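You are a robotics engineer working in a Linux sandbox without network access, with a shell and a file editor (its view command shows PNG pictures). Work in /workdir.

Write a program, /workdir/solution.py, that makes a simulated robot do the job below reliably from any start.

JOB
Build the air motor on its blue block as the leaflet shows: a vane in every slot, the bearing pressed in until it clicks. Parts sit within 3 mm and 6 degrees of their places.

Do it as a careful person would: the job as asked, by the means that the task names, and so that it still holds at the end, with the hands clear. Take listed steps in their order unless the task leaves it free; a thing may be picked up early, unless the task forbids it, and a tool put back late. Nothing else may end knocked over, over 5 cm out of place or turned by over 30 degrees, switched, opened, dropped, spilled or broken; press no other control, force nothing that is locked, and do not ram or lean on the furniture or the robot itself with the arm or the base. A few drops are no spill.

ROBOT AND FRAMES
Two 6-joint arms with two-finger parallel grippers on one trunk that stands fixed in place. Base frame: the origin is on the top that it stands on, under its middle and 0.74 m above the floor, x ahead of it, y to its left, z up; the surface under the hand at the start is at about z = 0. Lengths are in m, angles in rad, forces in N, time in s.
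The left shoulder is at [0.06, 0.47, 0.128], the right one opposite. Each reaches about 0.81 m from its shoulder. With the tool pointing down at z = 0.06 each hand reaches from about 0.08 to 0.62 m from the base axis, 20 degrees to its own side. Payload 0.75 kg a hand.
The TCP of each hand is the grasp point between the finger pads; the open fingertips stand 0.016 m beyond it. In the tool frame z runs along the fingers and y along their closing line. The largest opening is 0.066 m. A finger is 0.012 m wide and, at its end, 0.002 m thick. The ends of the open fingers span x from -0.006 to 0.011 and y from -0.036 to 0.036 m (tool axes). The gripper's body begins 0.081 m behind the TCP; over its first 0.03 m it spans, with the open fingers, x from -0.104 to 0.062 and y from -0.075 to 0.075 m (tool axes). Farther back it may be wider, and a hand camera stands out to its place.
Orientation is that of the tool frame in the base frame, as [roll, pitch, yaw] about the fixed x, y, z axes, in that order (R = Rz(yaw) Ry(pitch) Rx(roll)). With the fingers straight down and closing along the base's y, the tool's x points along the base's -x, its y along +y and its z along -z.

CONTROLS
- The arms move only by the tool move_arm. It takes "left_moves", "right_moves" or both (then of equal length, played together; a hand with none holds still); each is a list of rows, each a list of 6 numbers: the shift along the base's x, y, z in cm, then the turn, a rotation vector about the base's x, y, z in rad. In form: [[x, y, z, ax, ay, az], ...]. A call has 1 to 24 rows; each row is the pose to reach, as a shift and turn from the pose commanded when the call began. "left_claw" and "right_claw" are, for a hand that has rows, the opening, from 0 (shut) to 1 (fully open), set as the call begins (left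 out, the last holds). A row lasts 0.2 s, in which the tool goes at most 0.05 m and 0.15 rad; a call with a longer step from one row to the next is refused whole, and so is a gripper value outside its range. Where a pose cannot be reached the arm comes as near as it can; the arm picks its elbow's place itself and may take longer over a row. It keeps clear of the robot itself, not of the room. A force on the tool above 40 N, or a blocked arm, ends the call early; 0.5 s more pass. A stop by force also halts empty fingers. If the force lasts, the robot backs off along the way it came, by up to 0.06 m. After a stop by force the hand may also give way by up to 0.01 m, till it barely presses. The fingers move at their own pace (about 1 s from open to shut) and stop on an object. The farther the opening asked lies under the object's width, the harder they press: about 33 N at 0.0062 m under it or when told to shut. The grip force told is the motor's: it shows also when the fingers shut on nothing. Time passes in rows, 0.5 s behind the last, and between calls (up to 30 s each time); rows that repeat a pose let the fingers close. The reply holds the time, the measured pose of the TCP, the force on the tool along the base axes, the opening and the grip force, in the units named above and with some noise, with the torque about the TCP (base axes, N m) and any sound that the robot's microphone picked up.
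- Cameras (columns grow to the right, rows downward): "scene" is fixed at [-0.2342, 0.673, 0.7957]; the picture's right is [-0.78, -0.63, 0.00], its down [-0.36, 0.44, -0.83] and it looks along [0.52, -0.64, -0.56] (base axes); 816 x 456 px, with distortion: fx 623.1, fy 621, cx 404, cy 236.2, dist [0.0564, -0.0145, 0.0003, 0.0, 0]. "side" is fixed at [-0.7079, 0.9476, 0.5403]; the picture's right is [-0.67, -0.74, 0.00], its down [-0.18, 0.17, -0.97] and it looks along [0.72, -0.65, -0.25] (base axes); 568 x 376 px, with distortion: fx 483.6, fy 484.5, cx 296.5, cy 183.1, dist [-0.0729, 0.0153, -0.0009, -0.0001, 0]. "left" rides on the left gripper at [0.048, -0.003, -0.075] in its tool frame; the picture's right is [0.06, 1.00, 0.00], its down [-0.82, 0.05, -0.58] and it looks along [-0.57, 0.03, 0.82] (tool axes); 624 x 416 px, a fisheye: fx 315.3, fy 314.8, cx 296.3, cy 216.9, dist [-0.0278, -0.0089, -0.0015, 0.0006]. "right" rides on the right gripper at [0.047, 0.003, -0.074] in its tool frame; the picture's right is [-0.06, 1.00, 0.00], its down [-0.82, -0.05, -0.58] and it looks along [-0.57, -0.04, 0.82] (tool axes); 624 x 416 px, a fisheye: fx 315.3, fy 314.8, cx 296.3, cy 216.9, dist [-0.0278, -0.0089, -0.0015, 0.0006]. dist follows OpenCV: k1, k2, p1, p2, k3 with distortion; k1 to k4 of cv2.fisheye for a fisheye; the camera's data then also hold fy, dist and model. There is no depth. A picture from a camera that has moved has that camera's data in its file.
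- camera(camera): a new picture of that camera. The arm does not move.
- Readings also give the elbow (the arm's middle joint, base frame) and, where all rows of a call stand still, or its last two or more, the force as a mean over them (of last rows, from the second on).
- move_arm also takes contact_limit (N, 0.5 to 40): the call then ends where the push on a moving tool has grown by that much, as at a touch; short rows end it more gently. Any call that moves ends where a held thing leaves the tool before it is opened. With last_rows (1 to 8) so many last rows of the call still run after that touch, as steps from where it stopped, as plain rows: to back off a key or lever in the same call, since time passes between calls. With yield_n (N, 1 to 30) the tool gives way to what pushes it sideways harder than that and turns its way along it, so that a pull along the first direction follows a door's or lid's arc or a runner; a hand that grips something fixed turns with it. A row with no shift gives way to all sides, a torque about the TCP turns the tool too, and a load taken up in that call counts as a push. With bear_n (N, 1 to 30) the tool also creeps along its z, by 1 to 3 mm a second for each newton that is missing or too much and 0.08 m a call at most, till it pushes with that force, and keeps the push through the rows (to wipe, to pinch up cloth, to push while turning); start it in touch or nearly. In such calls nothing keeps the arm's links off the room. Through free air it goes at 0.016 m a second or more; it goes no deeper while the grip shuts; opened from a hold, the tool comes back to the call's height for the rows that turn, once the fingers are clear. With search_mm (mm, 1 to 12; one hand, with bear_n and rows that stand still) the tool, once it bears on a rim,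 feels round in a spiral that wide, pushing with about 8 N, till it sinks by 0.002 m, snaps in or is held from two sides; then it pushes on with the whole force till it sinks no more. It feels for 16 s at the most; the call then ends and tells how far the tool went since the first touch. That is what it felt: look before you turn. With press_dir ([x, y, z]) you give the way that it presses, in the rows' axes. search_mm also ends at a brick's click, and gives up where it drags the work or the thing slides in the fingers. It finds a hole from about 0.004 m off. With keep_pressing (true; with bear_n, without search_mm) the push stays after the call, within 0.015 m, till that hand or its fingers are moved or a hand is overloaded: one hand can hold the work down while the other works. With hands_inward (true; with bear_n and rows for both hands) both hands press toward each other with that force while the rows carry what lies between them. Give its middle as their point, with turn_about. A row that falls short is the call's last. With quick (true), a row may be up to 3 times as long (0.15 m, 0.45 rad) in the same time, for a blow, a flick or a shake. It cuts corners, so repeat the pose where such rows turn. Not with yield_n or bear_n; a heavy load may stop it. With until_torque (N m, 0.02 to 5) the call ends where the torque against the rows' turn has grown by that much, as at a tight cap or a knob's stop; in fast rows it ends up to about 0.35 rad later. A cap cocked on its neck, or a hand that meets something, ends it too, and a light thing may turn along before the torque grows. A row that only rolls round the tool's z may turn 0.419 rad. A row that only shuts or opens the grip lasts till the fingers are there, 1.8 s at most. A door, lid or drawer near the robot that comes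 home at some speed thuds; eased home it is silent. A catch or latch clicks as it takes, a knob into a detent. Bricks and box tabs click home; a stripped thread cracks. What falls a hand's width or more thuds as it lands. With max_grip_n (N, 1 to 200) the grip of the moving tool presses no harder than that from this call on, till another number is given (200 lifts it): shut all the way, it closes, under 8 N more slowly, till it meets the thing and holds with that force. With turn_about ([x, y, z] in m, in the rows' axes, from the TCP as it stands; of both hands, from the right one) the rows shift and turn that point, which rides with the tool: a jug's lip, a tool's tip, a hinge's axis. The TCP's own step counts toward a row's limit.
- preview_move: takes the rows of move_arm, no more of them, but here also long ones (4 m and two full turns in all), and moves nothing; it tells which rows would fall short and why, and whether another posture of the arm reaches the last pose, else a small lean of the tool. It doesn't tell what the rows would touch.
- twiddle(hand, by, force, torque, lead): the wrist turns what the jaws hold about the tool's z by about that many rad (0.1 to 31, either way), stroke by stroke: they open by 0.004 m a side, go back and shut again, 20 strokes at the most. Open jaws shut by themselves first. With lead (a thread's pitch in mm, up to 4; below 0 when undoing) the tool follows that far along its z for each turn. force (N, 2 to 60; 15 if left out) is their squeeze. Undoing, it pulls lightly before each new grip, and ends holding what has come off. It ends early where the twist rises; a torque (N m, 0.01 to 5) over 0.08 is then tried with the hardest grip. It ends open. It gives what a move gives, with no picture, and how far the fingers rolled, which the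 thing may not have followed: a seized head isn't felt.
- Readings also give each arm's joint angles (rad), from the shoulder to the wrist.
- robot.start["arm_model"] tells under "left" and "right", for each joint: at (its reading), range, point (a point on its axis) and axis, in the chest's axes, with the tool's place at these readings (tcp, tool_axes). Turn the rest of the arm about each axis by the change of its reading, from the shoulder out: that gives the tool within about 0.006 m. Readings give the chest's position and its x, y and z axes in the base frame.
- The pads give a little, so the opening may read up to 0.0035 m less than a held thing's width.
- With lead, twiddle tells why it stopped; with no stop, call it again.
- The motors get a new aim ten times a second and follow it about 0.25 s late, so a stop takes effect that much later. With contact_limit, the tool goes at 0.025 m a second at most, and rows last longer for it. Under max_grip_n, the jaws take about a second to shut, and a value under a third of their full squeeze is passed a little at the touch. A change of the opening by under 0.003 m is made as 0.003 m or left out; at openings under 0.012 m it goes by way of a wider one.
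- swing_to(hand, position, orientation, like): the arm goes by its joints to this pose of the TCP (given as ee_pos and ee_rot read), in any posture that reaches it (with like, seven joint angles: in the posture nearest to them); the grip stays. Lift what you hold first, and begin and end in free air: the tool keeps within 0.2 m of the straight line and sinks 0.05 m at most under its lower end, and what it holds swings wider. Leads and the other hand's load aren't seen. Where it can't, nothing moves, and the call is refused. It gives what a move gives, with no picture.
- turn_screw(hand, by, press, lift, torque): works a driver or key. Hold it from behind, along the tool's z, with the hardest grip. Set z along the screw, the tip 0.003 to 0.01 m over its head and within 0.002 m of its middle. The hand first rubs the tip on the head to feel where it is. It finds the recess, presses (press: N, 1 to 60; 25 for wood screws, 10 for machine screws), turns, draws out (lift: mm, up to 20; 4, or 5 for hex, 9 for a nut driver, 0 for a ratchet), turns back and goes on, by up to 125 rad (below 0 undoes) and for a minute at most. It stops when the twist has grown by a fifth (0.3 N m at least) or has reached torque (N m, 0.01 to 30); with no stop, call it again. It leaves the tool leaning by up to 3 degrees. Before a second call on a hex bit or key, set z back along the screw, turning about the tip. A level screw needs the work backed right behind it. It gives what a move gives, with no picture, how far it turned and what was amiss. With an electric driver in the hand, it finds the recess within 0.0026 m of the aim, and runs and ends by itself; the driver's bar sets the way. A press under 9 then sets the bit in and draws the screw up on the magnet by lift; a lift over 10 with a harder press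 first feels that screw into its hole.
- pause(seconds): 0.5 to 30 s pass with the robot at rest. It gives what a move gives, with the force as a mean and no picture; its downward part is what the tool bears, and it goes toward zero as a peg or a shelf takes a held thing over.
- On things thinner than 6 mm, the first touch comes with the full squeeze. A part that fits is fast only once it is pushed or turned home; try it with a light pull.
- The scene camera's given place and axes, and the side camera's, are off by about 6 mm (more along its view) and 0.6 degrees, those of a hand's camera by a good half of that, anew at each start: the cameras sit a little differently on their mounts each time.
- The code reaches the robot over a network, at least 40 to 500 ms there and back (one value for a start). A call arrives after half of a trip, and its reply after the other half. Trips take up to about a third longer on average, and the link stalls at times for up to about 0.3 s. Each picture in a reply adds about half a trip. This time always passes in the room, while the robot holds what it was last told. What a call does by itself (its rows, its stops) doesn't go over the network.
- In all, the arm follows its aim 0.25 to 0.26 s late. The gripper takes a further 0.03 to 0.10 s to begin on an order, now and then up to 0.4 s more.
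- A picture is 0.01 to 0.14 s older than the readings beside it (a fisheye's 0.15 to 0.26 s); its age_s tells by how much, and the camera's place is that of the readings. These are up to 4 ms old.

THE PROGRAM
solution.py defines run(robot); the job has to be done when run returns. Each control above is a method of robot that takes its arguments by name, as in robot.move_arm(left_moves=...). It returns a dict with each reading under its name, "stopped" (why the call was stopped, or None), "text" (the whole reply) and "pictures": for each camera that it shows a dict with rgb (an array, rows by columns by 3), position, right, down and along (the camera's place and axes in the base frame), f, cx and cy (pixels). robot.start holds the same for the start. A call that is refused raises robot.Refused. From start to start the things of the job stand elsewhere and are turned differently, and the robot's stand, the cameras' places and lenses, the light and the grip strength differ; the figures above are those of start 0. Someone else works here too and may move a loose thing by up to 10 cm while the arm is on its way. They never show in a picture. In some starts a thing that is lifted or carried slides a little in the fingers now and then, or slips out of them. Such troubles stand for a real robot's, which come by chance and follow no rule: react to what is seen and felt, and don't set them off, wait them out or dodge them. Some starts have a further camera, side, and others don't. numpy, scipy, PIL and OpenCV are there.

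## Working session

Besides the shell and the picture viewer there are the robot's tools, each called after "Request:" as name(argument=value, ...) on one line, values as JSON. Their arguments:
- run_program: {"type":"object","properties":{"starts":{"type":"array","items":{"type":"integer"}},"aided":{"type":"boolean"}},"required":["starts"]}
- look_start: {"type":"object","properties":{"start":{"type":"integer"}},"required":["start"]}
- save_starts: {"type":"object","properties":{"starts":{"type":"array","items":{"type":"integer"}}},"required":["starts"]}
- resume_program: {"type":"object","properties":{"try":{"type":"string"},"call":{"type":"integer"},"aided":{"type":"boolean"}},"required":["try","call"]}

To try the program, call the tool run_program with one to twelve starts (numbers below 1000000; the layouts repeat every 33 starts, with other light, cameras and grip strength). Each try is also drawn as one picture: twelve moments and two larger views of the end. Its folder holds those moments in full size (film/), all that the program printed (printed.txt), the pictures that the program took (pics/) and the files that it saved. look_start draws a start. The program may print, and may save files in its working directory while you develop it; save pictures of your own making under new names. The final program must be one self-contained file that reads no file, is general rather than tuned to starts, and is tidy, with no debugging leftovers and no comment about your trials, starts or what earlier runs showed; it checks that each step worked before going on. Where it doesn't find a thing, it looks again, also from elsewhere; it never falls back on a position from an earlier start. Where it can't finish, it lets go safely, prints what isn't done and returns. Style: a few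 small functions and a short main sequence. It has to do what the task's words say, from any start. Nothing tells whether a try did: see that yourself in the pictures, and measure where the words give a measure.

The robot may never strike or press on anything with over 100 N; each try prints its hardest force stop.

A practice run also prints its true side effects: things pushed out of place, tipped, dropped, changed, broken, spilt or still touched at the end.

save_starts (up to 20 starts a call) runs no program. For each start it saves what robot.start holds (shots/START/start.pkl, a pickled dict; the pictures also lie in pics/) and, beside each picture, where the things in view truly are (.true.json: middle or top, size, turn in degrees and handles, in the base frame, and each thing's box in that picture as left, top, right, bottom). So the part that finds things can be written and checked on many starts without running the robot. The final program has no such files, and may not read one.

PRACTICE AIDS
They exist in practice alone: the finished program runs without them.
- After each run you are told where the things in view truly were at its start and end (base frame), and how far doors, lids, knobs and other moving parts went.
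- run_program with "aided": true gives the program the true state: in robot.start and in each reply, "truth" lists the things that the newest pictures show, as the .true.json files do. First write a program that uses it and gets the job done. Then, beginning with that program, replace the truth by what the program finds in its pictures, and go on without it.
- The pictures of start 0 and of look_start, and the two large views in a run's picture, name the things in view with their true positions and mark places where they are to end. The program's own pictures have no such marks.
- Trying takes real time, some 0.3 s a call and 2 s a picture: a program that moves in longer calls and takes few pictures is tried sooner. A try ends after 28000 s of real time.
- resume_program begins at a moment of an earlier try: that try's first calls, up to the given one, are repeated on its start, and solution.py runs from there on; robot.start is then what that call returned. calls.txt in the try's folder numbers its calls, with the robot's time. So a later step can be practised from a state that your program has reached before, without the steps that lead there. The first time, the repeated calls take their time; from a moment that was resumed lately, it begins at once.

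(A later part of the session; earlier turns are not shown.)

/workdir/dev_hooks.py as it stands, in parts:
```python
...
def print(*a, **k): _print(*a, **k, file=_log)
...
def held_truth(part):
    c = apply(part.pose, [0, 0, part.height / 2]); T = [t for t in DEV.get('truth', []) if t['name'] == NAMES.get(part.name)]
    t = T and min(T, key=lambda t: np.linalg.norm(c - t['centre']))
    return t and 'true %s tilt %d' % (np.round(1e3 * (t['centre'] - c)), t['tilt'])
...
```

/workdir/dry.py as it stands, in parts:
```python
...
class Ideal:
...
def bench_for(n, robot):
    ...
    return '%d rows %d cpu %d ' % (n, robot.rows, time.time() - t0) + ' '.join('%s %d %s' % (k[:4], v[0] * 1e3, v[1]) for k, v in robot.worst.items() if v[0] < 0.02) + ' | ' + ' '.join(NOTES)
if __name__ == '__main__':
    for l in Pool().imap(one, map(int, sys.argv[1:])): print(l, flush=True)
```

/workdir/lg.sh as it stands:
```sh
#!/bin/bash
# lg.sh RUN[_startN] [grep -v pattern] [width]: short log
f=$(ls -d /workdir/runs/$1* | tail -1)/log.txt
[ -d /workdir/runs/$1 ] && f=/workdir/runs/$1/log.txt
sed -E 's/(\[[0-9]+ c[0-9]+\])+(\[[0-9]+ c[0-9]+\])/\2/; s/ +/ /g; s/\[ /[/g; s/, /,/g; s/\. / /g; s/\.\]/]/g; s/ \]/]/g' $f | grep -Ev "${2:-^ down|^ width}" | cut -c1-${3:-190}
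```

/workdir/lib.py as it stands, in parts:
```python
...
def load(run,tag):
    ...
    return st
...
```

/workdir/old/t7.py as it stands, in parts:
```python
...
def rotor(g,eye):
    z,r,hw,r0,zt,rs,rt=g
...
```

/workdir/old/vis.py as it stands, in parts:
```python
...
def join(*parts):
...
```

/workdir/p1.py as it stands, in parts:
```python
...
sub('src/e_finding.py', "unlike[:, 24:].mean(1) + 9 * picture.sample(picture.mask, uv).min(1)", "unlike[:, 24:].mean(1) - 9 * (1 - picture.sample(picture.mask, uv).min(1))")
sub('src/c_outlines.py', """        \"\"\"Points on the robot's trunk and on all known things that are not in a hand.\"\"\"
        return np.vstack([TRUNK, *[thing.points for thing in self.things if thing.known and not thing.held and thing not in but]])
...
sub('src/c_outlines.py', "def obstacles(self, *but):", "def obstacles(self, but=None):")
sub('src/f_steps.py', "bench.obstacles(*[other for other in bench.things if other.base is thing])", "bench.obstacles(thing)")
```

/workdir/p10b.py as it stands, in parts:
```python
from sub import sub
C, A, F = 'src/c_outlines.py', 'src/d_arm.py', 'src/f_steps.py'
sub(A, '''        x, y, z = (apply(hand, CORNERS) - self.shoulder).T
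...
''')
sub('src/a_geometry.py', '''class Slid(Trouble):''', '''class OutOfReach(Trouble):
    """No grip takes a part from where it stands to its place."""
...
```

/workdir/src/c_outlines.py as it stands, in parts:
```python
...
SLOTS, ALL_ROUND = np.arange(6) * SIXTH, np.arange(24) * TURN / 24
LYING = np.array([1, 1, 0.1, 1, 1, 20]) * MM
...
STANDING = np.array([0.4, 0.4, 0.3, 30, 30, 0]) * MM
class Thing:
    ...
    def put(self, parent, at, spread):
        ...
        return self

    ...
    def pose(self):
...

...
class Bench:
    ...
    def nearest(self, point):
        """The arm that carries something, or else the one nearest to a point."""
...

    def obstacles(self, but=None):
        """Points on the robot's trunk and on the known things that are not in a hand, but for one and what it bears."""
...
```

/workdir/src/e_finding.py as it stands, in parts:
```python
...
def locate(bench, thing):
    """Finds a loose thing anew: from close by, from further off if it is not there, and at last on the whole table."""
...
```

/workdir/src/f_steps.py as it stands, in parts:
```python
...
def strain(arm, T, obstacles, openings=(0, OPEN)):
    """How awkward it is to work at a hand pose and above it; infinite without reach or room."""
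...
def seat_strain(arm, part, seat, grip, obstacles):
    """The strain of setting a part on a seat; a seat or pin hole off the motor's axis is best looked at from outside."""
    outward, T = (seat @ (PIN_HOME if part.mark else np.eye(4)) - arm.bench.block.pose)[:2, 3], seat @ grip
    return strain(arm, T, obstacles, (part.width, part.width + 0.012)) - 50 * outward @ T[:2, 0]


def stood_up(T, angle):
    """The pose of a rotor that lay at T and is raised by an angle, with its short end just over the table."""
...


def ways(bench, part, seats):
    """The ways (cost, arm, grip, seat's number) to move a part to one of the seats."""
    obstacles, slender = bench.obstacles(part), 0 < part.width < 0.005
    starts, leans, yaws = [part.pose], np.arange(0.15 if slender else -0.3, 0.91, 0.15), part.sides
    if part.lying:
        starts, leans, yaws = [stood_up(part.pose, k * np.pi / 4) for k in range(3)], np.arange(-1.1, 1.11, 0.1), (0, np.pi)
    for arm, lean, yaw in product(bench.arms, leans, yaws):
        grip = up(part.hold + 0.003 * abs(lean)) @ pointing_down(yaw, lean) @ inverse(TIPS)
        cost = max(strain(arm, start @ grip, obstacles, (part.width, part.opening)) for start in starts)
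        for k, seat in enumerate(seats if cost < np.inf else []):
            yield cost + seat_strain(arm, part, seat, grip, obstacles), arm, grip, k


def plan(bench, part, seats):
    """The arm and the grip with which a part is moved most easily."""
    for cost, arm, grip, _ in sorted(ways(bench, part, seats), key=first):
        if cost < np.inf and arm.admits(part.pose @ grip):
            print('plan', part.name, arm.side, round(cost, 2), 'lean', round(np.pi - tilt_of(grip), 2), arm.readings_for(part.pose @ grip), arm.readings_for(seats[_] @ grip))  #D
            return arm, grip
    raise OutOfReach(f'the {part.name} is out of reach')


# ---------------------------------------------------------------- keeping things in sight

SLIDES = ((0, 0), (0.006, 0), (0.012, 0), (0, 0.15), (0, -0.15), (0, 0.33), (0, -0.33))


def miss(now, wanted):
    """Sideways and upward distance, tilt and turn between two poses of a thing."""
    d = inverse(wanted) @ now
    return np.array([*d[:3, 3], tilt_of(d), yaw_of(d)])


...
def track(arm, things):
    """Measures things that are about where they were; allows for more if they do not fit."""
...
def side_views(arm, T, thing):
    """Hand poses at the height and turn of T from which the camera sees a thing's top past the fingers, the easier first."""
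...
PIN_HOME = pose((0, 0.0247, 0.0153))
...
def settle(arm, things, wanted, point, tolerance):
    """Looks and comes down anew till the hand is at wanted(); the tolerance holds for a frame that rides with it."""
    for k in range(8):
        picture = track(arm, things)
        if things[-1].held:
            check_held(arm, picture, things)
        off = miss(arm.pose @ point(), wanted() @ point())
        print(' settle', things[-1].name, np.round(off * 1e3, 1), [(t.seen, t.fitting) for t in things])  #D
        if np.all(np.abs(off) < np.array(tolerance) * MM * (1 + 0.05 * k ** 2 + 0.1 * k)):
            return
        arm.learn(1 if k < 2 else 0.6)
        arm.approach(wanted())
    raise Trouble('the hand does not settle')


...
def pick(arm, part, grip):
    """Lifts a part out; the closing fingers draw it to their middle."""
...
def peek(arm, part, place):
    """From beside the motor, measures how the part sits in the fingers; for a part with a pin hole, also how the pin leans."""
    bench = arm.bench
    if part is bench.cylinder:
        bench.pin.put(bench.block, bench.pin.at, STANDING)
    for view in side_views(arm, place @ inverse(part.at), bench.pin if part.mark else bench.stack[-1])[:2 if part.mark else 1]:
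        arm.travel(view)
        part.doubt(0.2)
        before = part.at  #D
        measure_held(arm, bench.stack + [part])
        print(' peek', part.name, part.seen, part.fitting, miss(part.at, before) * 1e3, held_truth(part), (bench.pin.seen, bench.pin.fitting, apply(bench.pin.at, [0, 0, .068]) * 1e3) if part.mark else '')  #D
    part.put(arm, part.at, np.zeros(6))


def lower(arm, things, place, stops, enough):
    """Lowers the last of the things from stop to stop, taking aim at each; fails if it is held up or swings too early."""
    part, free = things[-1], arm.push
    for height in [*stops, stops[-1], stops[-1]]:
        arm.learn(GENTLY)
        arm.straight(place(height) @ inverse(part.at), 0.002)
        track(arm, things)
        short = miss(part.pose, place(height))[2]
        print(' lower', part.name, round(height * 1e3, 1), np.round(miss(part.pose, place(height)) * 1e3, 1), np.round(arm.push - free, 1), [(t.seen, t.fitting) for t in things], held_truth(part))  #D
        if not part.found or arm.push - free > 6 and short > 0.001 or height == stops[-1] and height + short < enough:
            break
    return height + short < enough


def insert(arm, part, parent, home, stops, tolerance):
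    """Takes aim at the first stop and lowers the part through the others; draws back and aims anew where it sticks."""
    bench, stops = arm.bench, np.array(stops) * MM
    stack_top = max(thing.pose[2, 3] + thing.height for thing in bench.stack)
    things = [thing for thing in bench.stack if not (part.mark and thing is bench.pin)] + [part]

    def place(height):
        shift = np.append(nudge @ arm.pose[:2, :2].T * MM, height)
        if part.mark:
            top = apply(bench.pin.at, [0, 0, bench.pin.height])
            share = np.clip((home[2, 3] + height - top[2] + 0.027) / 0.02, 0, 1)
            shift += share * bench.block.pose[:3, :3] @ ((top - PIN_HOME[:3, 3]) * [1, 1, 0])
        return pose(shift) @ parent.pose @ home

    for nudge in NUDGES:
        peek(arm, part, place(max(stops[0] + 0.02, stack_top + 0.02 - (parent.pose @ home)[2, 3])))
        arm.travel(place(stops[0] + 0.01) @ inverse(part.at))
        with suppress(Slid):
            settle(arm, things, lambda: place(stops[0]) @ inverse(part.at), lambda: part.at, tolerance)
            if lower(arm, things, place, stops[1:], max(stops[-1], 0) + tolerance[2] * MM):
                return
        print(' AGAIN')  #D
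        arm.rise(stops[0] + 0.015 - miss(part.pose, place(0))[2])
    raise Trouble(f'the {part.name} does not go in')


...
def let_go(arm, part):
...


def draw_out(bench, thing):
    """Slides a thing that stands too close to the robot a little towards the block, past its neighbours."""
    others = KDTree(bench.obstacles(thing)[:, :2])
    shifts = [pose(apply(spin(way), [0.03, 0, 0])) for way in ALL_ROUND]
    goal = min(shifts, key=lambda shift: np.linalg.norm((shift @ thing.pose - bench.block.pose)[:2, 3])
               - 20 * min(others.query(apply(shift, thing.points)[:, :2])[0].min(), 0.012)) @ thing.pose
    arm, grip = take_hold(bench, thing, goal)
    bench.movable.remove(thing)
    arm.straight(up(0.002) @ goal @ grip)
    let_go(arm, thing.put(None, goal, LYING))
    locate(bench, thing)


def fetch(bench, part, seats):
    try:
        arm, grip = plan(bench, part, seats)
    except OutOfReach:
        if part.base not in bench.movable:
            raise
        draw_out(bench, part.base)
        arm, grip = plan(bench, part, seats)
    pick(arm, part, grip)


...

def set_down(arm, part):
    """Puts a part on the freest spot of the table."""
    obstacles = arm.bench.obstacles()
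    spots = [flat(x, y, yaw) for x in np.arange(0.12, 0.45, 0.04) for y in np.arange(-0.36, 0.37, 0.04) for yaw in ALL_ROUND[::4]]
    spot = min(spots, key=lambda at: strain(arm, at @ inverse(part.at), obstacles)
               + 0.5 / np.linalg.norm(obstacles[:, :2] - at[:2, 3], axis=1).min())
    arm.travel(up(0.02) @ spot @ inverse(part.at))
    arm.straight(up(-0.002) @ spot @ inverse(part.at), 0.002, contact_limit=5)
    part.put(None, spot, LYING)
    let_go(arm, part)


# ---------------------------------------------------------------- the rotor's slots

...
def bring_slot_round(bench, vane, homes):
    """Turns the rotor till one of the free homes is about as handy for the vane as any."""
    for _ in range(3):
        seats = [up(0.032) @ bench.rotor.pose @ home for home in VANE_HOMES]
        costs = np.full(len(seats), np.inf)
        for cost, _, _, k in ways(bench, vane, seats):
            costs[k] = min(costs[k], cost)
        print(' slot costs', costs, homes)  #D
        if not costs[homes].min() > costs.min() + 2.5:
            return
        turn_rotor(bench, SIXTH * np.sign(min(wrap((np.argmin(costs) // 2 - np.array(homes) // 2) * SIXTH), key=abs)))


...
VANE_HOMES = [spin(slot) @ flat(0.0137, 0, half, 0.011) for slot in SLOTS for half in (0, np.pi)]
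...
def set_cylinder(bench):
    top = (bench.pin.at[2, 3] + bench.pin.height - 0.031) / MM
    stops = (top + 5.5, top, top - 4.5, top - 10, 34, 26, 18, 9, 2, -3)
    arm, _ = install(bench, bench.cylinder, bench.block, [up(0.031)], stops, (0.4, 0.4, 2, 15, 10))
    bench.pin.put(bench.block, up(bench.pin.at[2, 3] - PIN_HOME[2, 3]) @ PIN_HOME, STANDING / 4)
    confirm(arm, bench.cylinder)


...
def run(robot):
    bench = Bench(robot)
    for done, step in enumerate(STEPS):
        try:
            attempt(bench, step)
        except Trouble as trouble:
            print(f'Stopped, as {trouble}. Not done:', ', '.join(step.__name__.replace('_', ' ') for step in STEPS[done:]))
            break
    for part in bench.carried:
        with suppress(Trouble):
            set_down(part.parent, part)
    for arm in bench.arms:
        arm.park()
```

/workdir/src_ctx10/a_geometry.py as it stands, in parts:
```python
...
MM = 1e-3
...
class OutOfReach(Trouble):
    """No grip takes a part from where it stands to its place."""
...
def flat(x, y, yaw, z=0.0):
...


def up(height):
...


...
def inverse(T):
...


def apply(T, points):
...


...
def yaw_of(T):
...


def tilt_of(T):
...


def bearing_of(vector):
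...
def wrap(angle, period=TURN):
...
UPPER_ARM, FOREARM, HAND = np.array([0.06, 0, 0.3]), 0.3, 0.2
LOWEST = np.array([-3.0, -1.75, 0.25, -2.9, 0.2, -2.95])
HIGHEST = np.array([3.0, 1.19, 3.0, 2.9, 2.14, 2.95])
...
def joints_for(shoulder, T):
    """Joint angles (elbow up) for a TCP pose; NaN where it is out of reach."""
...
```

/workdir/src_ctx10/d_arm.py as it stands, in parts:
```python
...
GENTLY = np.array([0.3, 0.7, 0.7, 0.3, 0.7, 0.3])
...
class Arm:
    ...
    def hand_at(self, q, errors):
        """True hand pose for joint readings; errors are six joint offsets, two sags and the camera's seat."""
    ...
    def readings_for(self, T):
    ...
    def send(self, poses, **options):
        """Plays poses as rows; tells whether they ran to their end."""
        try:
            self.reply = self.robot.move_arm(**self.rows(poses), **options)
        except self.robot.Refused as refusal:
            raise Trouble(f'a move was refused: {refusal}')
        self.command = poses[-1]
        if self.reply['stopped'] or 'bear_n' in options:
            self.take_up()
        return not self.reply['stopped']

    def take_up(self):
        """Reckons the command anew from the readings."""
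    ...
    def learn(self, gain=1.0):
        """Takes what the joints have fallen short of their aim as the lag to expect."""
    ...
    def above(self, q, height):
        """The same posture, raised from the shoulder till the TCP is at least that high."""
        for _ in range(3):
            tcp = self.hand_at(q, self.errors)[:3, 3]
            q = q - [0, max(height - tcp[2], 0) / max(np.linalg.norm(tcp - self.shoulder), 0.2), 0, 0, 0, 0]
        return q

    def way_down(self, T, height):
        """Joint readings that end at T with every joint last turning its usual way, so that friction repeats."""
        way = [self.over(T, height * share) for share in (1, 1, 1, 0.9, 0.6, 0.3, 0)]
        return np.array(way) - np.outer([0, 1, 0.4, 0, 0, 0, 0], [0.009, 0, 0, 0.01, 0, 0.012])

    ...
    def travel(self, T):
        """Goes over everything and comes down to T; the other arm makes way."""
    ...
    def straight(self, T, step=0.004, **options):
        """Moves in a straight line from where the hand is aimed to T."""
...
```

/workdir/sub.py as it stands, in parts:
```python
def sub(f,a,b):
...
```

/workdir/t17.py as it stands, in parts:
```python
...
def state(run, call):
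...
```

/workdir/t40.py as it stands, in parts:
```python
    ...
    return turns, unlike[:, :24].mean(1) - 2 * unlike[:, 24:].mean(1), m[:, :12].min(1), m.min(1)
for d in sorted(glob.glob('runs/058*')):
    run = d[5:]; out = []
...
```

```bash
cd /workdir && cat > t43.py <<'E'
import pickle,glob,sys,numpy as np
np.set_printoptions(precision=2,suppress=True,linewidth=200)
for rr in (0.55,0.4):
    X=[]
    for d in sorted(glob.glob('runs/059*')):
        G={}
        for r,n,e,m in pickle.load(open(d+'/rep.pkl','rb')):
            if r==rr: G.setdefault(n,[]).append(e*1e3)
        Y=np.vstack([v-np.mean(v,0) for v in G.values()]); X.append(Y)
        print(d[-2:], np.mean(np.vstack(list(G.values())),0).round(1), Y.std(0).round(1), (Y[:,1]+Y[:,2]+Y[:,4]).std().round(1))
    X=np.vstack(X); print(np.corrcoef(X.T))
d=pickle.load(open('runs/059_start89/rep.pkl','rb'))
for r,n,e,m in d[:14]: print(n,(e*1e3).round(1),(m*1e3).round(1))
E
python t43.py
```

```text
67 [  2.8 -12.8  26.6   1.2 -21.7   2.8] [0.9 3.3 4.5 1.2 3.6 1.4] 3.8
82 [  0.7  -3.    0.5   6.4 -18.8   0.9] [1.1 3.8 5.8 1.2 4.3 2.3] 3.0
89 [  1.4  -9.6   6.4   5.  -20.9   3.3] [1.1 4.2 6.2 1.7 4.4 2.2] 3.7
91 [  2.3  -9.3  24.2   2.7 -20.8   2.1] [1.1 5.7 6.7 1.5 5.1 1.8] 4.6
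[[ 1.    0.06 -0.15 -0.49  0.11  0.49]
 [ 0.06  1.   -0.84 -0.09  0.82  0.06]
 [-0.15 -0.84  1.    0.2  -0.92 -0.09]
 [-0.49 -0.09  0.2   1.   -0.17 -0.3 ]
 [ 0.11  0.82 -0.92 -0.17  1.    0.12]
 [ 0.49  0.06 -0.09 -0.3   0.12  1.  ]]
67 [  3.5 -11.9  -6.8   0.4   4.6   5.7] [1.5 1.5 2.5 1.4 2.5 2.7] 1.5
82 [ 1.4 -3.2 -5.5  5.4  2.1  1.5] [1.8 2.2 3.3 1.8 2.9 2.4] 1.8
89 [ 1.7 -9.5 -2.6  4.8  0.7  3.8] [1.8 2.  3.2 2.1 4.  2.2] 2.5
91 [  3.2 -10.2  -6.1   1.7   3.7   4.9] [1.4 2.5 3.8 2.1 3.7 2.5] 2.2
[[ 1.   -0.05  0.01 -0.49  0.    0.73]
 [-0.05  1.   -0.7   0.12  0.37 -0.01]
 [ 0.01 -0.7   1.   -0.08 -0.81 -0.09]
 [-0.49  0.12 -0.08  1.    0.1  -0.46]
 [ 0.    0.37 -0.81  0.1   1.    0.09]
 [ 0.73 -0.01 -0.09 -0.46  0.09  1.  ]]
A [  2.1  -9.9  11.6   2.9 -20.6   5.8] [-2.5 -1.1 -2.  19.1  3.5]
B [  4.   -8.4  11.    8.3 -21.8   7.1] [-4.5 -0.5 -1.4 21.   2.5]
C [  2.6  -6.5   6.8   6.1 -19.5   1.6] [-3.6 -1.3 -1.6 20.2 -1.5]
D [  1.3  -3.5  -4.1   3.8 -16.2   6.2] [-3.1 -2.9 -3.2 24.1  4.5]
E [  1.4 -11.6   2.2   1.7 -18.8   4.1] [-2.4 -2.5 -5.8 28.3  2.6]
F [  0.8  -7.5   3.6   1.7 -19.9   1.4] [-2.2 -2.6 -3.1 23.8  0.5]
G [  1.5  -6.9   3.2   7.5 -19.6   1.7] [-3.6 -2.  -2.9 24.5 -0.4]
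A [  1.8 -10.4   1.7   5.2 -16.8   4.8] [-3.2 -1.8 -5.3 26.1  2.6]
B [  3.5  -6.    9.1   9.3 -22.8   2.8] [-4.7 -1.  -0.6 21.8 -1.5]
C [  2.1  -5.    4.    3.8 -18.3   8.9] [-3.  -1.8 -1.6 19.7  6.5]
D [  0.9   1.   -7.4   7.  -11.1   3. ] [-3.2 -2.3 -1.7 18.8  1.5]
E [  0.6 -10.2   6.2   5.4 -23.8  -1.4] [-2.9 -2.7 -3.8 28.3 -2.4]
F [  1.3 -14.9  19.4   4.8 -26.5   2.2] [-2.3 -1.  -2.4 22.5  0.5]
G [ -0.6  -7.7   7.2   7.5 -22.9   0.6] [-2.5 -2.4 -2.1 24.5  0.6]
```

```bash
cd /workdir && cat > p2.py <<'E'
from sub import sub
A, D, F, C = 'src/a_geometry.py', 'src/d_arm.py', 'src/f_steps.py', 'src/c_outlines.py'
sub(A, "LOWEST = np.array([-3.0, -1.75,", "LOWEST = np.array([-3.0, -1.25,")
sub(D, '''        """The same posture, raised from the shoulder till the TCP is at least that high."""
''', '''        """A posture raised till the TCP is at least that high: straight up if it is folded, else from the shoulder."""
        T, folded = self.hand_at(q, self.errors), np.clip(2 * (q[2] - 1.9), 0, 1)
        if folded and height > T[2, 3]:
            q = q + wrap(self.readings_for(up(folded * (height - T[2, 3])) @ T) - self.readings_for(T))
''')
sub(D, """        if self.reply['stopped'] or 'bear_n' in options:
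            self.take_up()
        return not self.reply['stopped']
""", """        stopped = self.reply['stopped'] or np.abs(joints_for(self.shoulder, self.command) - self.joints)[:3].max() > 0.2
        if stopped and not self.reply['stopped']: print('STOPPED short', joints_for(self.shoulder, self.command), self.joints)  #D
        if stopped or 'bear_n' in options:
            self.take_up()
        return not stopped
""")
sub(D, """(1, 1, 1, 0.9, 0.6, 0.3, 0)]
        return np.array(way) - np.outer([0, 1, 0.4, 0, 0, 0, 0], [0.009, 0, 0, 0.01, 0, 0.012])""",
"""(1, 1, 1, 0.85, 0.65, 0.45, 0.28, 0.13, 0)]
        return np.array(way) - np.outer([0, 1, 0.4, 0, 0, 0, 0, 0, 0], [0.009, 0, 0, 0.01, 0, 0.012])""")
sub(F, "arm.learn(1 if k < 2 else 0.6)", "arm.learn(np.clip(1 / (k + 0.15), 0.3, 1))")
sub(F, '''    """The strain of setting a part on a seat; a seat or pin hole off the motor's axis is best looked at from outside."""
    outward, T = (seat @ (PIN_HOME if part.mark else np.eye(4)) - arm.bench.block.pose)[:2, 3], seat @ grip
    return strain(arm, T, obstacles, (part.width, part.width + 0.012)) - 50 * outward @ T[:2, 0]
''', '''    """The strain of setting a part on a seat.

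    A seat or pin hole off the motor's axis is best looked at from outside. The cylinder's hole belongs nearly between
    the fingers, where a push on it cannot swing the cylinder.
    """
    outward, T = (seat @ (PIN_HOME if part.mark else np.eye(4)) - arm.bench.block.pose)[:2, 3], seat @ grip
    best = 0.008 if part is arm.bench.cylinder else np.linalg.norm(outward)
    askew = abs(outward @ T[:2, 0] - best) * (np.linalg.norm(outward) < 0.03)
    return strain(arm, T, obstacles, (part.width, part.width + 0.012)) + 50 * askew
''')
E
PYTHONPATH=. python p2.py; cat > t44.py <<'E'
from dry import *
def info(b, part, seats):
    W = sorted(ways(b, part, seats), key=first)
    if not W or W[0][0] == np.inf: return 'inf'
    c, arm, grip, k = W[0]
    hole = apply(inverse(grip), [0, 0.0247, part.hold])
    return '%s %.1f l%d q%.1f/%.1f' % (arm.side[0], c, round((np.pi - tilt_of(grip)) * 100 * -np.sign(grip[2, 0] + 1e-9)), arm.readings_for(part.pose @ grip)[2], arm.readings_for(seats[k] @ grip)[2]) + (' h%d' % (hole[0] * 1e3 - 3.6) if part.mark else '')
def one(n):
    robot = Ideal(n); robot.travelling = False; b = bench_for(n, robot); B = b.block.pose
    out = ['%2d' % n]
    for part, seats, home in ((b.cylinder, [B @ up(0.031)], 0.031), (b.plate, [B @ up(0.0753)], 0.0753), (b.bearing, [B @ flat(0, 0, y, 0.085) for y in ALL_ROUND[::2]], .085)):
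        out.append('%-26s' % info(b, part, seats)); part.put(b.block, up(home), LYING)
        b.rotor.put(b.block, up(.02), LYING); b.pin.put(b.block, PIN_HOME, LYING)
        for v in b.vanes: v.put(b.rotor, VANE_HOMES[0], LYING)
    return ' | '.join(out)
if __name__ == '__main__':
    for l in Pool().imap(one, range(33)): print(l, flush=True)
E
time OMP_NUM_THREADS=1 python t44.py
```

```text
 0 | r 1.9 l30 q1.3/1.7 h6      | r 3.3 l15 q2.6/1.9 h21     | r 6.1 l90 q1.9/1.7        
 1 | r 1.4 l0 q1.6/1.3 h6       | r 2.8 l-15 q1.8/1.4 h23    | r 6.3 l90 q2.4/1.9        
 2 | r 3.3 l45 q1.3/1.6 h-15    | r 2.6 l-15 q2.2/1.6 h23    | r 6.0 l90 q1.4/2.1        
 3 | l 1.4 l15 q2.3/1.5 h6      | r 2.5 l0 q2.2/1.3 h24      | r 6.0 l90 q1.9/1.9        
 4 | l 3.3 l60 q2.2/1.2 h1      | r 4.8 l-30 q1.5/1.9 h23    | l 6.4 l90 q2.1/1.5        
 5 | r 1.7 l30 q2.2/1.4 h12     | r 2.6 l30 q2.1/1.4 h23     | r 6.0 l90 q2.0/1.8        
 6 | r 1.9 l-15 q1.2/1.9 h6     | r 2.1 l15 q1.6/2.0 h24     | r 6.1 l90 q1.8/2.2        
 7 | r 2.0 l15 q1.3/1.5 h12     | r 2.6 l0 q2.1/1.6 h21      | r 6.2 l90 q2.4/2.1        
 8 | r 1.4 l0 q1.5/1.6 h6       | r 2.3 l0 q2.6/1.5 h24      | r 6.0 l90 q2.1/1.8        
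 9 | r 2.2 l30 q1.3/1.3 h12     | r 2.3 l0 q1.8/1.5 h23      | r 6.3 l90 q2.5/1.9        
10 | l 3.1 l45 q2.4/1.1 h16     | r 2.6 l-15 q2.4/1.6 h23    | r 6.1 l90 q2.1/2.1        
11 | r 1.4 l0 q2.0/1.5 h6       | r 2.6 l0 q2.3/1.4 h21      | r 6.0 l90 q2.0/1.7        
12 | r 1.2 l0 q1.8/2.2 h6       | r 2.2 l0 q1.7/2.2 h23      | r 6.2 l90 q2.1/2.4        
13 | r 1.7 l15 q1.9/1.3 h6      | r 2.6 l-15 q2.4/1.4 h24    | r 6.1 l90 q2.1/1.9        
14 | r 1.5 l15 q1.4/1.7 h6      | r 2.5 l0 q2.1/1.7 h23      | r 6.3 l90 q2.4/1.7        
15 | l 2.8 l-30 q2.4/1.2 h0     | r 3.7 l45 q2.0/1.2 h22     | r 6.1 l90 q1.9/1.2        
16 | l 2.0 l-15 q1.2/1.6 h6     | r 4.5 l45 q1.8/1.2 h0      | r 6.0 l90 q1.8/1.3        
17 | r 1.6 l30 q2.1/1.4 h6      | l 3.2 l-15 q1.7/1.6 h24    | r 6.4 l90 q2.4/1.6        
18 | l 2.2 l45 q2.2/1.3 h11     | r 2.7 l-15 q1.9/1.5 h23    | l 6.0 l90 q1.4/1.6        
19 | r 4.7 l75 q2.4/1.0 h17     | l 2.8 l-15 q1.8/1.4 h24    | r 7.2 l90 q1.8/0.9        
20 | r 2.8 l60 q1.2/2.3 h11     | r 3.1 l-30 q1.2/1.6 h20    | r 6.3 l90 q2.3/2.3        
21 | r 1.2 l15 q1.5/1.6 h6      | r 3.1 l0 q2.7/1.4 h23      | r 6.1 l90 q2.2/2.0        
22 | r 2.0 l0 q2.6/1.8 h12      | r 2.3 l-15 q2.1/1.8 h24    | r 6.3 l90 q2.4/2.3        
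23 | l 1.4 l15 q1.3/1.5 h6      | r 4.1 l-30 q1.8/1.1 h16    | r 5.9 l90 q1.3/1.7        
24 | r 2.1 l30 q1.2/1.8 h0      | r 2.4 l-15 q2.1/1.6 h24    | r 6.1 l90 q2.2/1.9        
25 | r 1.6 l30 q2.3/1.4 h6      | r 4.7 l15 q2.9/1.1 h0      | r 6.1 l90 q2.1/1.4        
26 | r 1.6 l15 q1.4/1.3 h6      | l 2.4 l15 q1.4/1.6 h24     | r 6.1 l90 q2.1/1.9        
27 | l 1.6 l0 q1.5/1.3 h6       | r 4.4 l45 q2.1/1.2 h6      | r 6.0 l90 q1.7/1.5        
28 | l 1.5 l15 q2.2/1.4 h6      | l 2.5 l15 q1.3/1.3 h23     | r 6.1 l90 q2.3/2.0        
29 | l 1.8 l-15 q1.3/1.5 h6     | r 2.7 l15 q1.8/1.3 h24     | r 6.1 l90 q2.3/1.6        
30 | l 1.6 l30 q1.3/1.9 h6      | r 3.8 l30 q1.9/1.2 h16     | l 6.0 l90 q1.6/2.0        
31 | r 1.3 l0 q2.2/1.9 h6       | r 2.2 l15 q1.5/2.0 h24     | r 6.2 l90 q2.2/1.9        
32 | r 1.4 l15 q1.4/1.9 h6      | r 3.3 l-30 q1.2/1.9 h23    | r 6.0 l90 q1.9/2.1        
real	2m38.084s
user	5m6.078s
sys	0m0.704s
```

```bash
cd /workdir && cat > p3.py <<'E'
from sub import sub
A, D, F, C = 'src/a_geometry.py', 'src/d_arm.py', 'src/f_steps.py', 'src/c_outlines.py'
sub(F, '''def ways(bench, part, seats):
    """The ways (cost, arm, grip, seat's number) to move a part to one of the seats."""''', '''def ways(bench, part, start, seats):
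    """The ways (cost, arm, grip, seat's number) to move a part from the start to one of the seats."""''')
sub(F, "starts, leans, yaws = [part.pose], np.arange", "starts, leans, yaws = [start], np.arange")
sub(F, "[stood_up(part.pose, k * np.pi / 4) for k in range(3)]", "[stood_up(start, k * np.pi / 4) for k in range(3)]")
sub(F, """        cost = max(strain(arm, start @ grip, obstacles, (part.width, part.opening)) for start in starts)
""", """        cost = max(strain(arm, T @ grip, obstacles, (part.width, part.opening)) for T in starts)
""")
sub(F, "sorted(ways(bench, part, seats), key=first)", "sorted(ways(bench, part, part.pose, seats), key=first)")
sub(F, "in ways(bench, vane, seats):", "in ways(bench, vane, vane.pose, seats):")
sub(F, '''def plan(bench, part, seats):''', '''def least_cost(bench, part, start, seat):
    return min(map(first, ways(bench, part, start, [seat])), default=np.inf)


def plan(bench, part, seats):''')
sub(F, '''    raise OutOfReach(f'the {part.name} is out of reach')
''', '''    raise OutOfReach(f'the {part.name} is out of reach')


def free_spot(part, arm, like):
    """A pose on the table with room for a part, in easy reach of an arm and turned towards it like the given pose."""
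    spots = np.array(list(product(np.arange(0.1, 0.5, 0.01), np.arange(-0.4, 0.41, 0.01))))
    costs = 5 * np.maximum(0.075 - KDTree(arm.bench.obstacles(part)[:, :2]).query(spots)[0], 0)
    for shoulder in (arm.shoulder, arm.bench.nearest(part.pose[:3, 3]).shoulder):
        costs += (np.linalg.norm(spots - shoulder[:2], axis=1) - 0.36) ** 2
    best = spots[np.argmin(costs)]
    return flat(*best, yaw_of(like) + bearing_of(best - arm.shoulder[:2]) - bearing_of(like[:3, 3] - arm.shoulder))
''')
s = open(F).read()
a, b = s.index('def set_down(arm, part):'), s.index("# ---------------------------------------------------------------- the rotor's slots")
s = s[:a] + s[b:]
open(F, 'w').write(s)
sub(F, '''def draw_out(bench, thing):''', '''def set_down(arm, part, spot):
    arm.travel(up(0.02) @ spot @ inverse(part.at))
    for height in (0.01, 0.003, -0.002, -0.002):
        arm.learn(GENTLY)
        arm.straight(up(height) @ spot @ inverse(part.at), 0.002)
        print(' down', miss(part.pose, spot) * 1e3, arm.push, held_truth(part))  #D
    let_go(arm, part.put(None, spot, LYING))


def relay(bench, part, seat):
    """Moves a part to a free spot first, if it can be set on its seat much more easily from there."""
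    spots = [free_spot(part, arm, seat) for arm in bench.arms]
    costs = [0.2 * least_cost(bench, part, part.pose, spot) + least_cost(bench, part, spot, seat) for spot in spots]
    print(' relay', part.name, np.array(costs), round(least_cost(bench, part, part.pose, seat), 2), spots[np.argmin(costs)][:2, 3])  #D
    if min(costs) + 0.7 < least_cost(bench, part, part.pose, seat):
        arm, grip = plan(bench, part, [spots[np.argmin(costs)]])
        pick(arm, part, grip)
        set_down(arm, part, spots[np.argmin(costs)])
        locate(bench, part)


def draw_out(bench, thing):''')
sub(F, '''def fetch(bench, part, seats):
    try:''', '''def fetch(bench, part, seats):
    if part.mark:
        relay(bench, part, seats[0])
    try:''')
sub(F, "            set_down(part.parent, part)\n", "            set_down(part.parent, part, free_spot(part, part.parent, part.pose))\n")
sub(F, '''    def place(height):
        shift = np.append(nudge @ arm.pose[:2, :2].T * MM, height)
        if part.mark:
            top = apply(bench.pin.at, [0, 0, bench.pin.height])
            share = np.clip((home[2, 3] + height - top[2] + 0.027) / 0.02, 0, 1)
            shift += share * bench.block.pose[:3, :3] @ ((top - PIN_HOME[:3, 3]) * [1, 1, 0])
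        return pose(shift) @ parent.pose @ home
''', '''    def place(height):
        lean = along_pin(bench.pin, home[2, 3] + height) if part.mark else np.eye(4)
        return pose([*(nudge @ arm.pose[:2, :2].T * MM), 0]) @ parent.pose @ lean @ up(height) @ home
''')
sub(F, '''def insert(arm,''', '''def along_pin(pin, level):
    """The lean for a part whose bottom is at a level: the pin's own till its hole has caught the pin, then less and less."""
    top, foot = apply(pin.at, [0, 0, pin.height]), apply(PIN_HOME, [0, 0, 0.012])
    share = np.clip((level - top[2] + 0.016) / 0.009, 0, 1)
    return pose(foot, share * np.cross([0, 0, 1], top - foot) / (top - foot)[2]) @ pose(-foot)


def insert(arm,''')
sub(F, "stops = (top + 5.5, top, top - 4.5, top - 10, 34, 26, 18, 9, 2, -3)", "stops = (*(top + np.array([6.5, -2, -7, -11, -16, -24])), 22, 9, 2, -3)")
sub(F, """        if not part.found or arm.push - free > 6 and short > 0.001 or height == stops[-1] and height + short < enough:
            break
    return height + short < enough
""", """        held_up = arm.push - free > 6 and short > 0.001 or not part.found and height > 0.002
        if held_up or height == stops[-1] and height + short < enough:
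            break
    return height + short < enough
""")
sub(F, """    if part is bench.cylinder:
        bench.pin.put(bench.block, bench.pin.at, STANDING)
    for view in side_views(arm, place @ inverse(part.at), bench.pin if part.mark else bench.stack[-1])[:2 if part.mark else 1]:
        arm.travel(view)
""", """    if part is bench.cylinder:
        bench.pin.put(bench.block, bench.pin.at, STANDING)
    for view in side_views(arm, place @ inverse(part.at), bench.pin if part.mark else bench.stack[-1])[:2 if part.mark else 1]:
        arm.travel(view)
""")
E
PYTHONPATH=. python p3.py; ./lg.sh 058_start85 'xxxx' 200 | sed -n '/STEP set_cyl/,$p' | grep -E "peek|lower|AGAIN|TROUBLE|plan" | cut -c1-170 | head -40
```

```text
plan cylinder right 3.52 lean 0.75 [0.54 0.06 2.41 1.46 0.48 -1.99] [1.01 0.81 1 0.05 0.6 -0.04]
 peek cylinder 116 83 [0.02 0.05 -0.08 0.34 -30.28] true [-1 -1 -0] tilt 1 (45,45,array([-4.7 ,22.05,87.08]))
 peek cylinder 116 88 [0.03 0 -0.07 0.97 11.79] true [1 -2 -1] tilt 1 (47,29,array([-0.51,22.48,88.02]))
[56 c161] AGAIN
[59 c164] peek cylinder 118 86 [0.98 2.42 0.18 80.55 36.87] true [1 -2 -2] tilt 4 (47,47,array([-2.62,25.23,87.97]))
 peek cylinder 117 86 [-0.01 -0.05 0.01 3.03 -21.79] true [0 -3 -0] tilt 4 (47,21,array([-0.3 ,25.56,88.52]))
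[67 c176] lower cylinder 56.0 [0.9 0.7 -0.7 9.5 -0.2] -0.9 [(46,45),(117,77)] true [0 -2 -1] tilt 0
[68 c178] lower cylinder 51.5 [-0.1 -0.5 1.2 4.1 -0.5] 2.9 [(47,45),(117,76)] true [1 -2 -0] tilt 0
[69 c180] lower cylinder 46.0 [-0.3 -0.4 2.4 5.8 -0.1] 3.2 [(45,43),(117,73)] true [0 -3 -1] tilt 1
[70 c182] lower cylinder 34.0 [0 0.3 2.4 3.6 -3.7] 2.8 [(61,51),(117,72)] true [1 -3 -1] tilt 1
[71 c184] lower cylinder 26.0 [0.7 0.4 1.1 4.8 -4.6] 3.4 [(63,54),(117,72)] true [0 -3 -1] tilt 1
[72 c186] lower cylinder 18.0 [0.7 0 -0.3 4.7 -4.2] 2.6 [(70,57),(117,78)] true [0 -2 -0] tilt 1
[73 c188] lower cylinder 9.0 [1.6 0.2 -0.9 5.8 10.8] 2.5 [(78,53),(117,53)] true [0 -2 -1] tilt 1
[74 c190] lower cylinder 2.0 [0.9 -0.3 0.7 2 2.6] 3.2 [(73,50),(117,48)] true [1 -2 -0] tilt 1
 AGAIN
[77 c194] peek cylinder 116 85 [-0.03 -0.51 -0.22 18.98 16.39] true [0 -2 -1] tilt 2 (47,47,array([-4.05,22.11,88.51]))
 peek cylinder 116 88 [0.05 -0.05 0.08 3.46 -15.25] true [-0 -2 -0] tilt 2 (47,33,array([-1.89,23.49,89.53]))
[84 c206] lower cylinder 56.0 [-0.7 -1.4 1.4 8.1 4.2] 3.7 [(41,38),(116,38)] true [1 -4 -0] tilt 5
 AGAIN
[87 c209] peek cylinder 121 73 [1.98 3.61 0.35 124.2 690.79] true [1 -1 -1] tilt 5 (47,47,array([-2.46,24.84,89.49]))
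 peek cylinder 121 84 [-0.53 0.05 0.09 20.66 4.96] true [0 -2 -1] tilt 6 (47,45,array([-0.87,25.72,90.35]))
[94 c222] lower cylinder 56.0 [-1.2 -1.2 3.3 16.5 14.7] 1.6 [(23,21),(121,89)] true [1 -1 -1] tilt 1
[95 c224] lower cylinder 51.5 [-1.6 -0 7.9 16.5 2.7] 1.2 [(23,22),(121,85)] true [1 -1 -1] tilt 1
[96 c226] lower cylinder 46.0 [-2.5 -1.8 13.4 29.1 7.7] 8.2 [(24,23),(121,87)] true [1 -1 -1] tilt 2
 AGAIN
[99 c230] peek cylinder 123 84 [0.52 0.33 -0.01 21.28 1960.82] true [0 -2 0] tilt 1 (47,47,array([-1.02,24 ,90.38]))
 peek cylinder 123 88 [-0.06 0.04 0.06 5.25 602.92] true [2 -2 -2] tilt 1 (47,47,array([-1.71,23.29,89.99]))
TROUBLE set_cylinder a place is out of reach
TROUBLE set_cylinder a place is out of reach
TROUBLE set_cylinder the block cannot be found
TROUBLE set_cylinder a place is out of reach
```

```bash
cd /workdir && cat > t45.py <<'E'
from t17 import *
import sys
for d in sorted(glob.glob('runs/05[678]*')):
    run = d[5:]; L = open(d + '/log.txt').read().split('\n')
    i = [k for k, l in enumerate(L) if 'placed pin' in l]
    if not i: continue
    e = max(k for k in range(i[0]) if 'eased' in L[k])
    c0, c1 = [int(re.findall(r'c(\d+)\]', L[k])[-1]) for k in (e, i[0])]
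    trs = sorted(int(f[-7:-4]) for f in glob.glob(d + '/tr_???.pkl'))
    calls = [c for c in trs if c0 < c <= c1]
    for c in trs:
        if c > c1:
            arm, things = state(run, c)
            if arm.bench.cylinder.held and arm.bench.pin in things: calls.append(c)
            elif len(calls) > 2: break
    print(run, 'true', re.findall(r"'pin[^']*'", L[i[0]]), 'hand', round(float(re.findall(r'eased \[([^\]]*)\]', L[e])[0].split()[2]) + 49.3, 1))
    for sd in (0.3, 2.5):
        at = cov = None; out = []
        for c in calls:
            arm, things = state(run, c); pin = arm.bench.pin
            if at is None: at, cov = pin.at, pin.cov.copy(); cov[2, 2] = (sd * MM) ** 2
            pin.at, pin.cov = at, cov + np.diag([0, 0, 0, 0.005, 0.005, 0]) ** 2
            try: track(arm, things)
            except Trouble: out.append('T')
            at, cov = pin.at, pin.cov
            top = apply(at, [0, 0, .068]) * 1e3 - [0, 24.7, 34]
            out.append('%s %d/%d' % (np.round(top, 1), pin.fitting, pin.seen))
        print('   ', sd, ' '.join(out))
E
OMP_NUM_THREADS=1 python t45.py | sed -E 's/ +/ /g; s/\[ /[/g'
```

```text
058_start67 true ["'pin [-1 26 56] -119/3'"] hand 55.5
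 0.3 [-0.4 1.5 55.4] 45/47 [0.1 2.2 55.6] 46/47 [-0.6 2.7 55.9] 46/47
 2.5 [-0.4 0.8 54.5] 45/47 [-0.2 2.6 56.6] 47/49 [-0.3 2.8 56.7] 48/49
058_start73 true ["'pin [0 25 56] 122/1'"] hand 57.2
 0.3 [-0.1 2.5 57.1] 47/49 [-0.4 1.3 56.8] 29/32 [-0.2 0.9 56.7] 48/49 [-0.4 0.6 56.8] 47/49
 2.5 [-0.3 -0.3 55.7] 45/47 [0. 0. 55.9] 29/32 [0.2 0.3 56. ] 47/47 [-0.5 0.3 56.2] 45/47
058_start80 true ["'pin [-1 24 56] 121/1'"] hand 56.6
 0.3 [-1.1 -1.1 56.4] 46/47 [-0.7 -0.7 56.5] 48/49 [-1.1 -0.4 56.7] 44/49 [-0.8 -0.4 56.7] 47/49
 2.5 [-1. -0.8 56.7] 47/49 [-1. -0.2 57.2] 48/49 [-1.1 -0.2 57.2] 45/49 [-0.9 -0.3 57.2] 48/49
058_start82 true ["'pin [0 25 52] -90/2'"] hand 52.3
 0.3 [-0.2 1.4 52.3] 42/45 [-0.1 1.9 52.4] 43/45 [-0.2 2.1 52.5] 31/31 [-0.5 2.1 52.5] 42/42
 2.5 [0.1 0.2 50.6] 42/43 [-0.2 1.9 52.7] 43/45 [-0.3 2.1 52.8] 31/31 [-0.4 2.1 52.9] 42/42
058_start83 true ["'pin [-1 25 56] -77/1'"] hand 55.1
 0.3 [-0.6 0.1 56.1] 43/47 [-1. 0.9 56.3] 40/47 [-1.2 0.9 56.3] 47/47
 2.5 [-0.3 -0.1 55.6] 43/47 [-1.5 0.9 57.1] 40/49 [-1.2 1. 56.7] 48/49Traceback (most recent call last):
  File "/workdir/t45.py", line 8, in <module>
    c0, c1 = [int(re.findall(r'c(\d+)\]', L[k])[-1]) for k in (e, i[0])]
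                  ~~~~~~~~~~~~~~~~~~~~~~~~~~~~~^^^^
IndexError: list index out of range
```

```bash
cd /workdir && sed -i "s/c0, c1 = .*/c0, c1 = [int(re.findall(r'c(\\\\d+)\\\\]', ' '.join(L[:k + 1]))[-1]) for k in (e, i[0])]/; s#runs/05\[678\]\*#runs/058_start[89]*#" t45.py && OMP_NUM_THREADS=1 python t45.py | sed -E 's/ +/ /g; s/\[ /[/g' | tail -n +10; ./lg.sh 058_start85 'xxxx' 200 | sed -n '/STEP set_pin/,/STEP set_cyl/p' | grep -E "push|eased|placed|wide" | cut -c1-170
```

```text
058_start85 true ["'pin [1 25 56] -149/1'"] hand 53.0
 0.3 [-0.4 -1.1 53.1] 45/45 [-0.5 0.6 53.6] 32/45 [-0.4 0.5 53.6] 38/45 [0.6 0.6 53.7] 38/45
 2.5 [-0.1 -0.8 53.7] 45/45 [0.6 0.9 56.4] 39/47 [0.7 0.9 56.5] 48/48 [0.8 0.9 56.5] 48/49
058_start87 true ["'pin [-2 23 54] 89/4'"] hand 53.9
 0.3 [-1.7 -1.2 54. ] 44/47 [-2.3 -2. 54.1] 37/41 [-2.8 -2.4 54.2] 47/47 [-2.6 -2.6 54.3] 46/47
 2.5 [-0.6 -0.5 53.3] 44/45 [-2.4 -2.2 54.2] 37/42 [-2.8 -2.4 54.4] 47/47 [-2.7 -2.5 54.4] 46/47
058_start89 true ["'pin [0 25 56] -91/0'"] hand 56.9
 0.3 [0.8 -0.9 57. ] 47/49 [0.1 0.4 57.2] 44/49 [-0. 0.4 57.2] 47/49
 2.5 [0.5 -0.6 57.5] 47/49 [-0.6 0.6 58.7] 43/49 [-0.8 0.6 58.7] 48/49
058_start91 true ["'pin [0 25 50] 0/1'"] hand 51.2
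 0.3 [-1.8 -0.1 51.2] 43/45 [-1.7 -0.2 51.1] 39/45 [-1.7 0.1 51.1] 43/44
 2.5 [-0.4 0.3 49.9] 42/43 [-1.5 0. 50.7] 39/43 [-1.8 0. 50.9] 43/43
058_start92 true ["'pin [0 26 56] -148/2'"] hand 56.4
 0.3 [0.3 2.3 56.3] 41/47 [0. 2.5 56.4] 44/47 [0.4 2.4 56.5] 48/48 [0.1 2.6 56.5] 48/49
 2.5 [0.3 1.3 54.8] 40/47 [0.1 2.6 56.6] 44/49 [0.3 2.6 56.8] 49/49 [0.2 2.7 56.9] 48/49
058_start93 true ["'pin [0 25 56] -59/1'"] hand 56.7
 0.3 [-1.2 0.5 56.8] 45/49 [-1.2 0.5 56.7] 46/49 [-1.1 0.5 56.7] 46/49
 2.5 [-0.5 0.2 55.8] 45/47 [-1. 0.6 56.5] 45/47 [-1. 0.4 56.5] 46/49
058_start97 true ["'pin [0 24 48] 125/1'"] hand 47.7
 0.3 [-0.2 -1.5 49.3] 42/43 [-0.3 -1.7 49.2] 42/43 [-0.2 -1.8 49.2] 43/43 [-0.1 -1.6 49.2] 42/43
 2.5 [-0.2 -1.1 49.8] 42/43 [-0.2 -1.8 49. ] 42/43 [-0.1 -1.9 49. ] 43/43 [-0.1 -1.7 49. ] 42/43
[29 c112] push 0 [0.33 0.05 12.2] [2.27 1.79 0.33] [-12.3,14.3,-2.6] [-1 -2 2 3 -2 -3] ['pin [0 25 61] -149/1']
[30 c114] push 0.0 [0.44 0.03 11.62] [-3.55 -4.6 -2.51] [7.1,-8.9,13.2] [-0 0 -2 2 2 -2] ['pin [0 25 61] -150/0']
[31 c116] push 2.5 [0.53 0.07 11.58] [-3.79 -0.21 -1.69] [-12.2,14.0,3.0] [-0 -2 1 3 -3 -1] ['pin [0 25 61] -149/0']
[32 c118] push 5.0 [0.52 0.13 11.53] [-4.87 0.93 0.44] [-5.6,6.1,7.9] [1 -4 1 2 -3 2] ['pin [0 25 61] -149/0']
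[33 c120] push 7.5 [0.47 0.14 11.53] [-4.86 0.2 6.53] [-8.1,9.5,10.1] [3 -5 1 -1 -4 3] ['pin [0 25 61] -149/0']
[34 c122] push 10.0 [0.09 0.4 7.96] [2.87 3.1 3.13] [-7.9,8.7,9.5] [4 -6 0 -3 -4 1] ['pin [1 25 57] -149/0']
[35 c124] push 10.0 [0.09 0.49 5.78] [3.38 -1.76 -1.36] [7.6,-8.7,21.0] [5 -3 -0 -4 -3 -0] ['pin [1 25 56] -149/0']
[36 c126] push 10.0 [-0.13 0.32 4.18] [0.08 -0.66 -1.03] [8.8,-7.4,19.5] [4 -3 1 -1 -4 0] ['pin [1 25 56] -149/1']
[37 c128] push 10.0 [-0.21 0.23 3.74] [-1.33 0.46 -1.22] [6.8,-6.7,19.3] [4 -3 3 -1 -6 -0] ['pin [1 25 56] -149/1']
[38 c130] eased [-0.23 0.24 3.66] [-1.29 0.44 -1.8] [0.2,-1.8,8.6] ['pin [1 25 56] -149/1']
[39 c132] eased [-0.15 0.17 3.75] [1.14 3.26 -1.13] [-13.4,14.8,-1.0] ['pin [1 25 56] -149/1']
[41 c138] wide [('block',135,127),('pin',45,9)][42 c138] -> [-0.48 0.32 0.03] [(134,127),(45,28)]
 placed pin [0.09 -1.52 0.22 8.37 0.26] [(134,127),(45,28)] ['pin [1 25 56] -149/1',[]]
```

```bash
cd /workdir && python - <<'E'
s=open('t45.py').read()
s=s.replace("for sd in (0.3, 2.5):","for sd in (0,):").replace("runs/058_start[89]*","runs/058*")
s=s.replace("at, cov = pin.at, pin.cov.copy(); cov[2, 2] = (sd * MM) ** 2","proud = max(0.008 - (pin.at - PIN_HOME)[2, 3], 0); at, cov = pin.at @ up(proud / 2), pin.cov.copy(); cov[2, 2] += min(proud, 0.003) ** 2")
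open('t45.py','w').write(s)
E
OMP_NUM_THREADS=1 python t45.py | sed -E 's/ +/ /g; s/\[ /[/g' | paste - -
```

```text
058_start67 true ["'pin [-1 26 56] -119/3'"] hand 55.5	 0 [-0.4 1.5 55.4] 45/47 [-0.3 2.6 56.6] 47/49 [-0.3 2.8 56.7] 48/49
058_start73 true ["'pin [0 25 56] 122/1'"] hand 57.2	 0 [-0.1 2.5 57.1] 47/49 [-0.4 1.3 56.8] 29/32 [-0.2 0.9 56.7] 48/49 [-0.3 0.6 56.8] 47/49
058_start80 true ["'pin [-1 24 56] 121/1'"] hand 56.6	 0 [-1. -0.6 56.8] 47/49 [-0.9 -0.2 57.1] 48/49 [-1.1 -0.3 57.1] 45/49 [-0.9 -0.3 57.2] 48/49
058_start82 true ["'pin [0 25 52] -90/2'"] hand 52.3	 0 [0.4 -1. 54.8] 37/47 [-0.2 2. 52.7] 43/45 [-0.3 2.1 52.8] 31/31 [-0.4 2.1 52.9] 42/42
058_start83 true ["'pin [-1 25 56] -77/1'"] hand 55.1	 0 [-0.7 0.2 56.4] 43/47 [-1.5 0.9 57. ] 40/49 [-1.2 1. 56.7] 48/49
058_start85 true ["'pin [1 25 56] -149/1'"] hand 53.0	 0 [0.3 -0.2 54.7] 47/47 [0.7 0.9 56.6] 41/49 [0.7 0.9 56.5] 49/49 [0.8 0.9 56.6] 48/49
058_start87 true ["'pin [-2 23 54] 89/4'"] hand 53.9	 0 [-0.8 -0.6 53.4] 44/45 [-2.5 -2.2 54.2] 37/42 [-2.8 -2.4 54.4] 47/47 [-2.7 -2.5 54.5] 46/47
058_start89 true ["'pin [0 25 56] -91/0'"] hand 56.9	 0 [0.7 -0.8 57.2] 47/49 [-0. 0.5 57.6] 43/49 [-0.2 0.5 57.6] 47/49
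058_start91 true ["'pin [0 25 50] 0/1'"] hand 51.2	 0 [0.3 0.5 54.3] 36/47 [-1.5 0.2 54.2] 33/47 [-1.3 0.4 51.7] 44/45
058_start92 true ["'pin [0 26 56] -148/2'"] hand 56.4	 0 [0.3 2.3 56.4] 41/47 [0.1 2.6 56.7] 44/49 [0.3 2.6 56.8] 49/49 [0.2 2.7 56.9] 48/49
058_start93 true ["'pin [0 25 56] -59/1'"] hand 56.7	 0 [-1.3 0.6 56.9] 45/49 [-1.2 0.5 56.8] 46/49 [-1.1 0.5 56.8] 46/49
058_start97 true ["'pin [0 24 48] 125/1'"] hand 47.7	 0 [-0.2 0.2 51.2] 42/45 [-0.3 -1.7 49.3] 42/43 [-0.1 -1.8 49.2] 43/43 [-0.1 -1.7 49.1] 42/43
```

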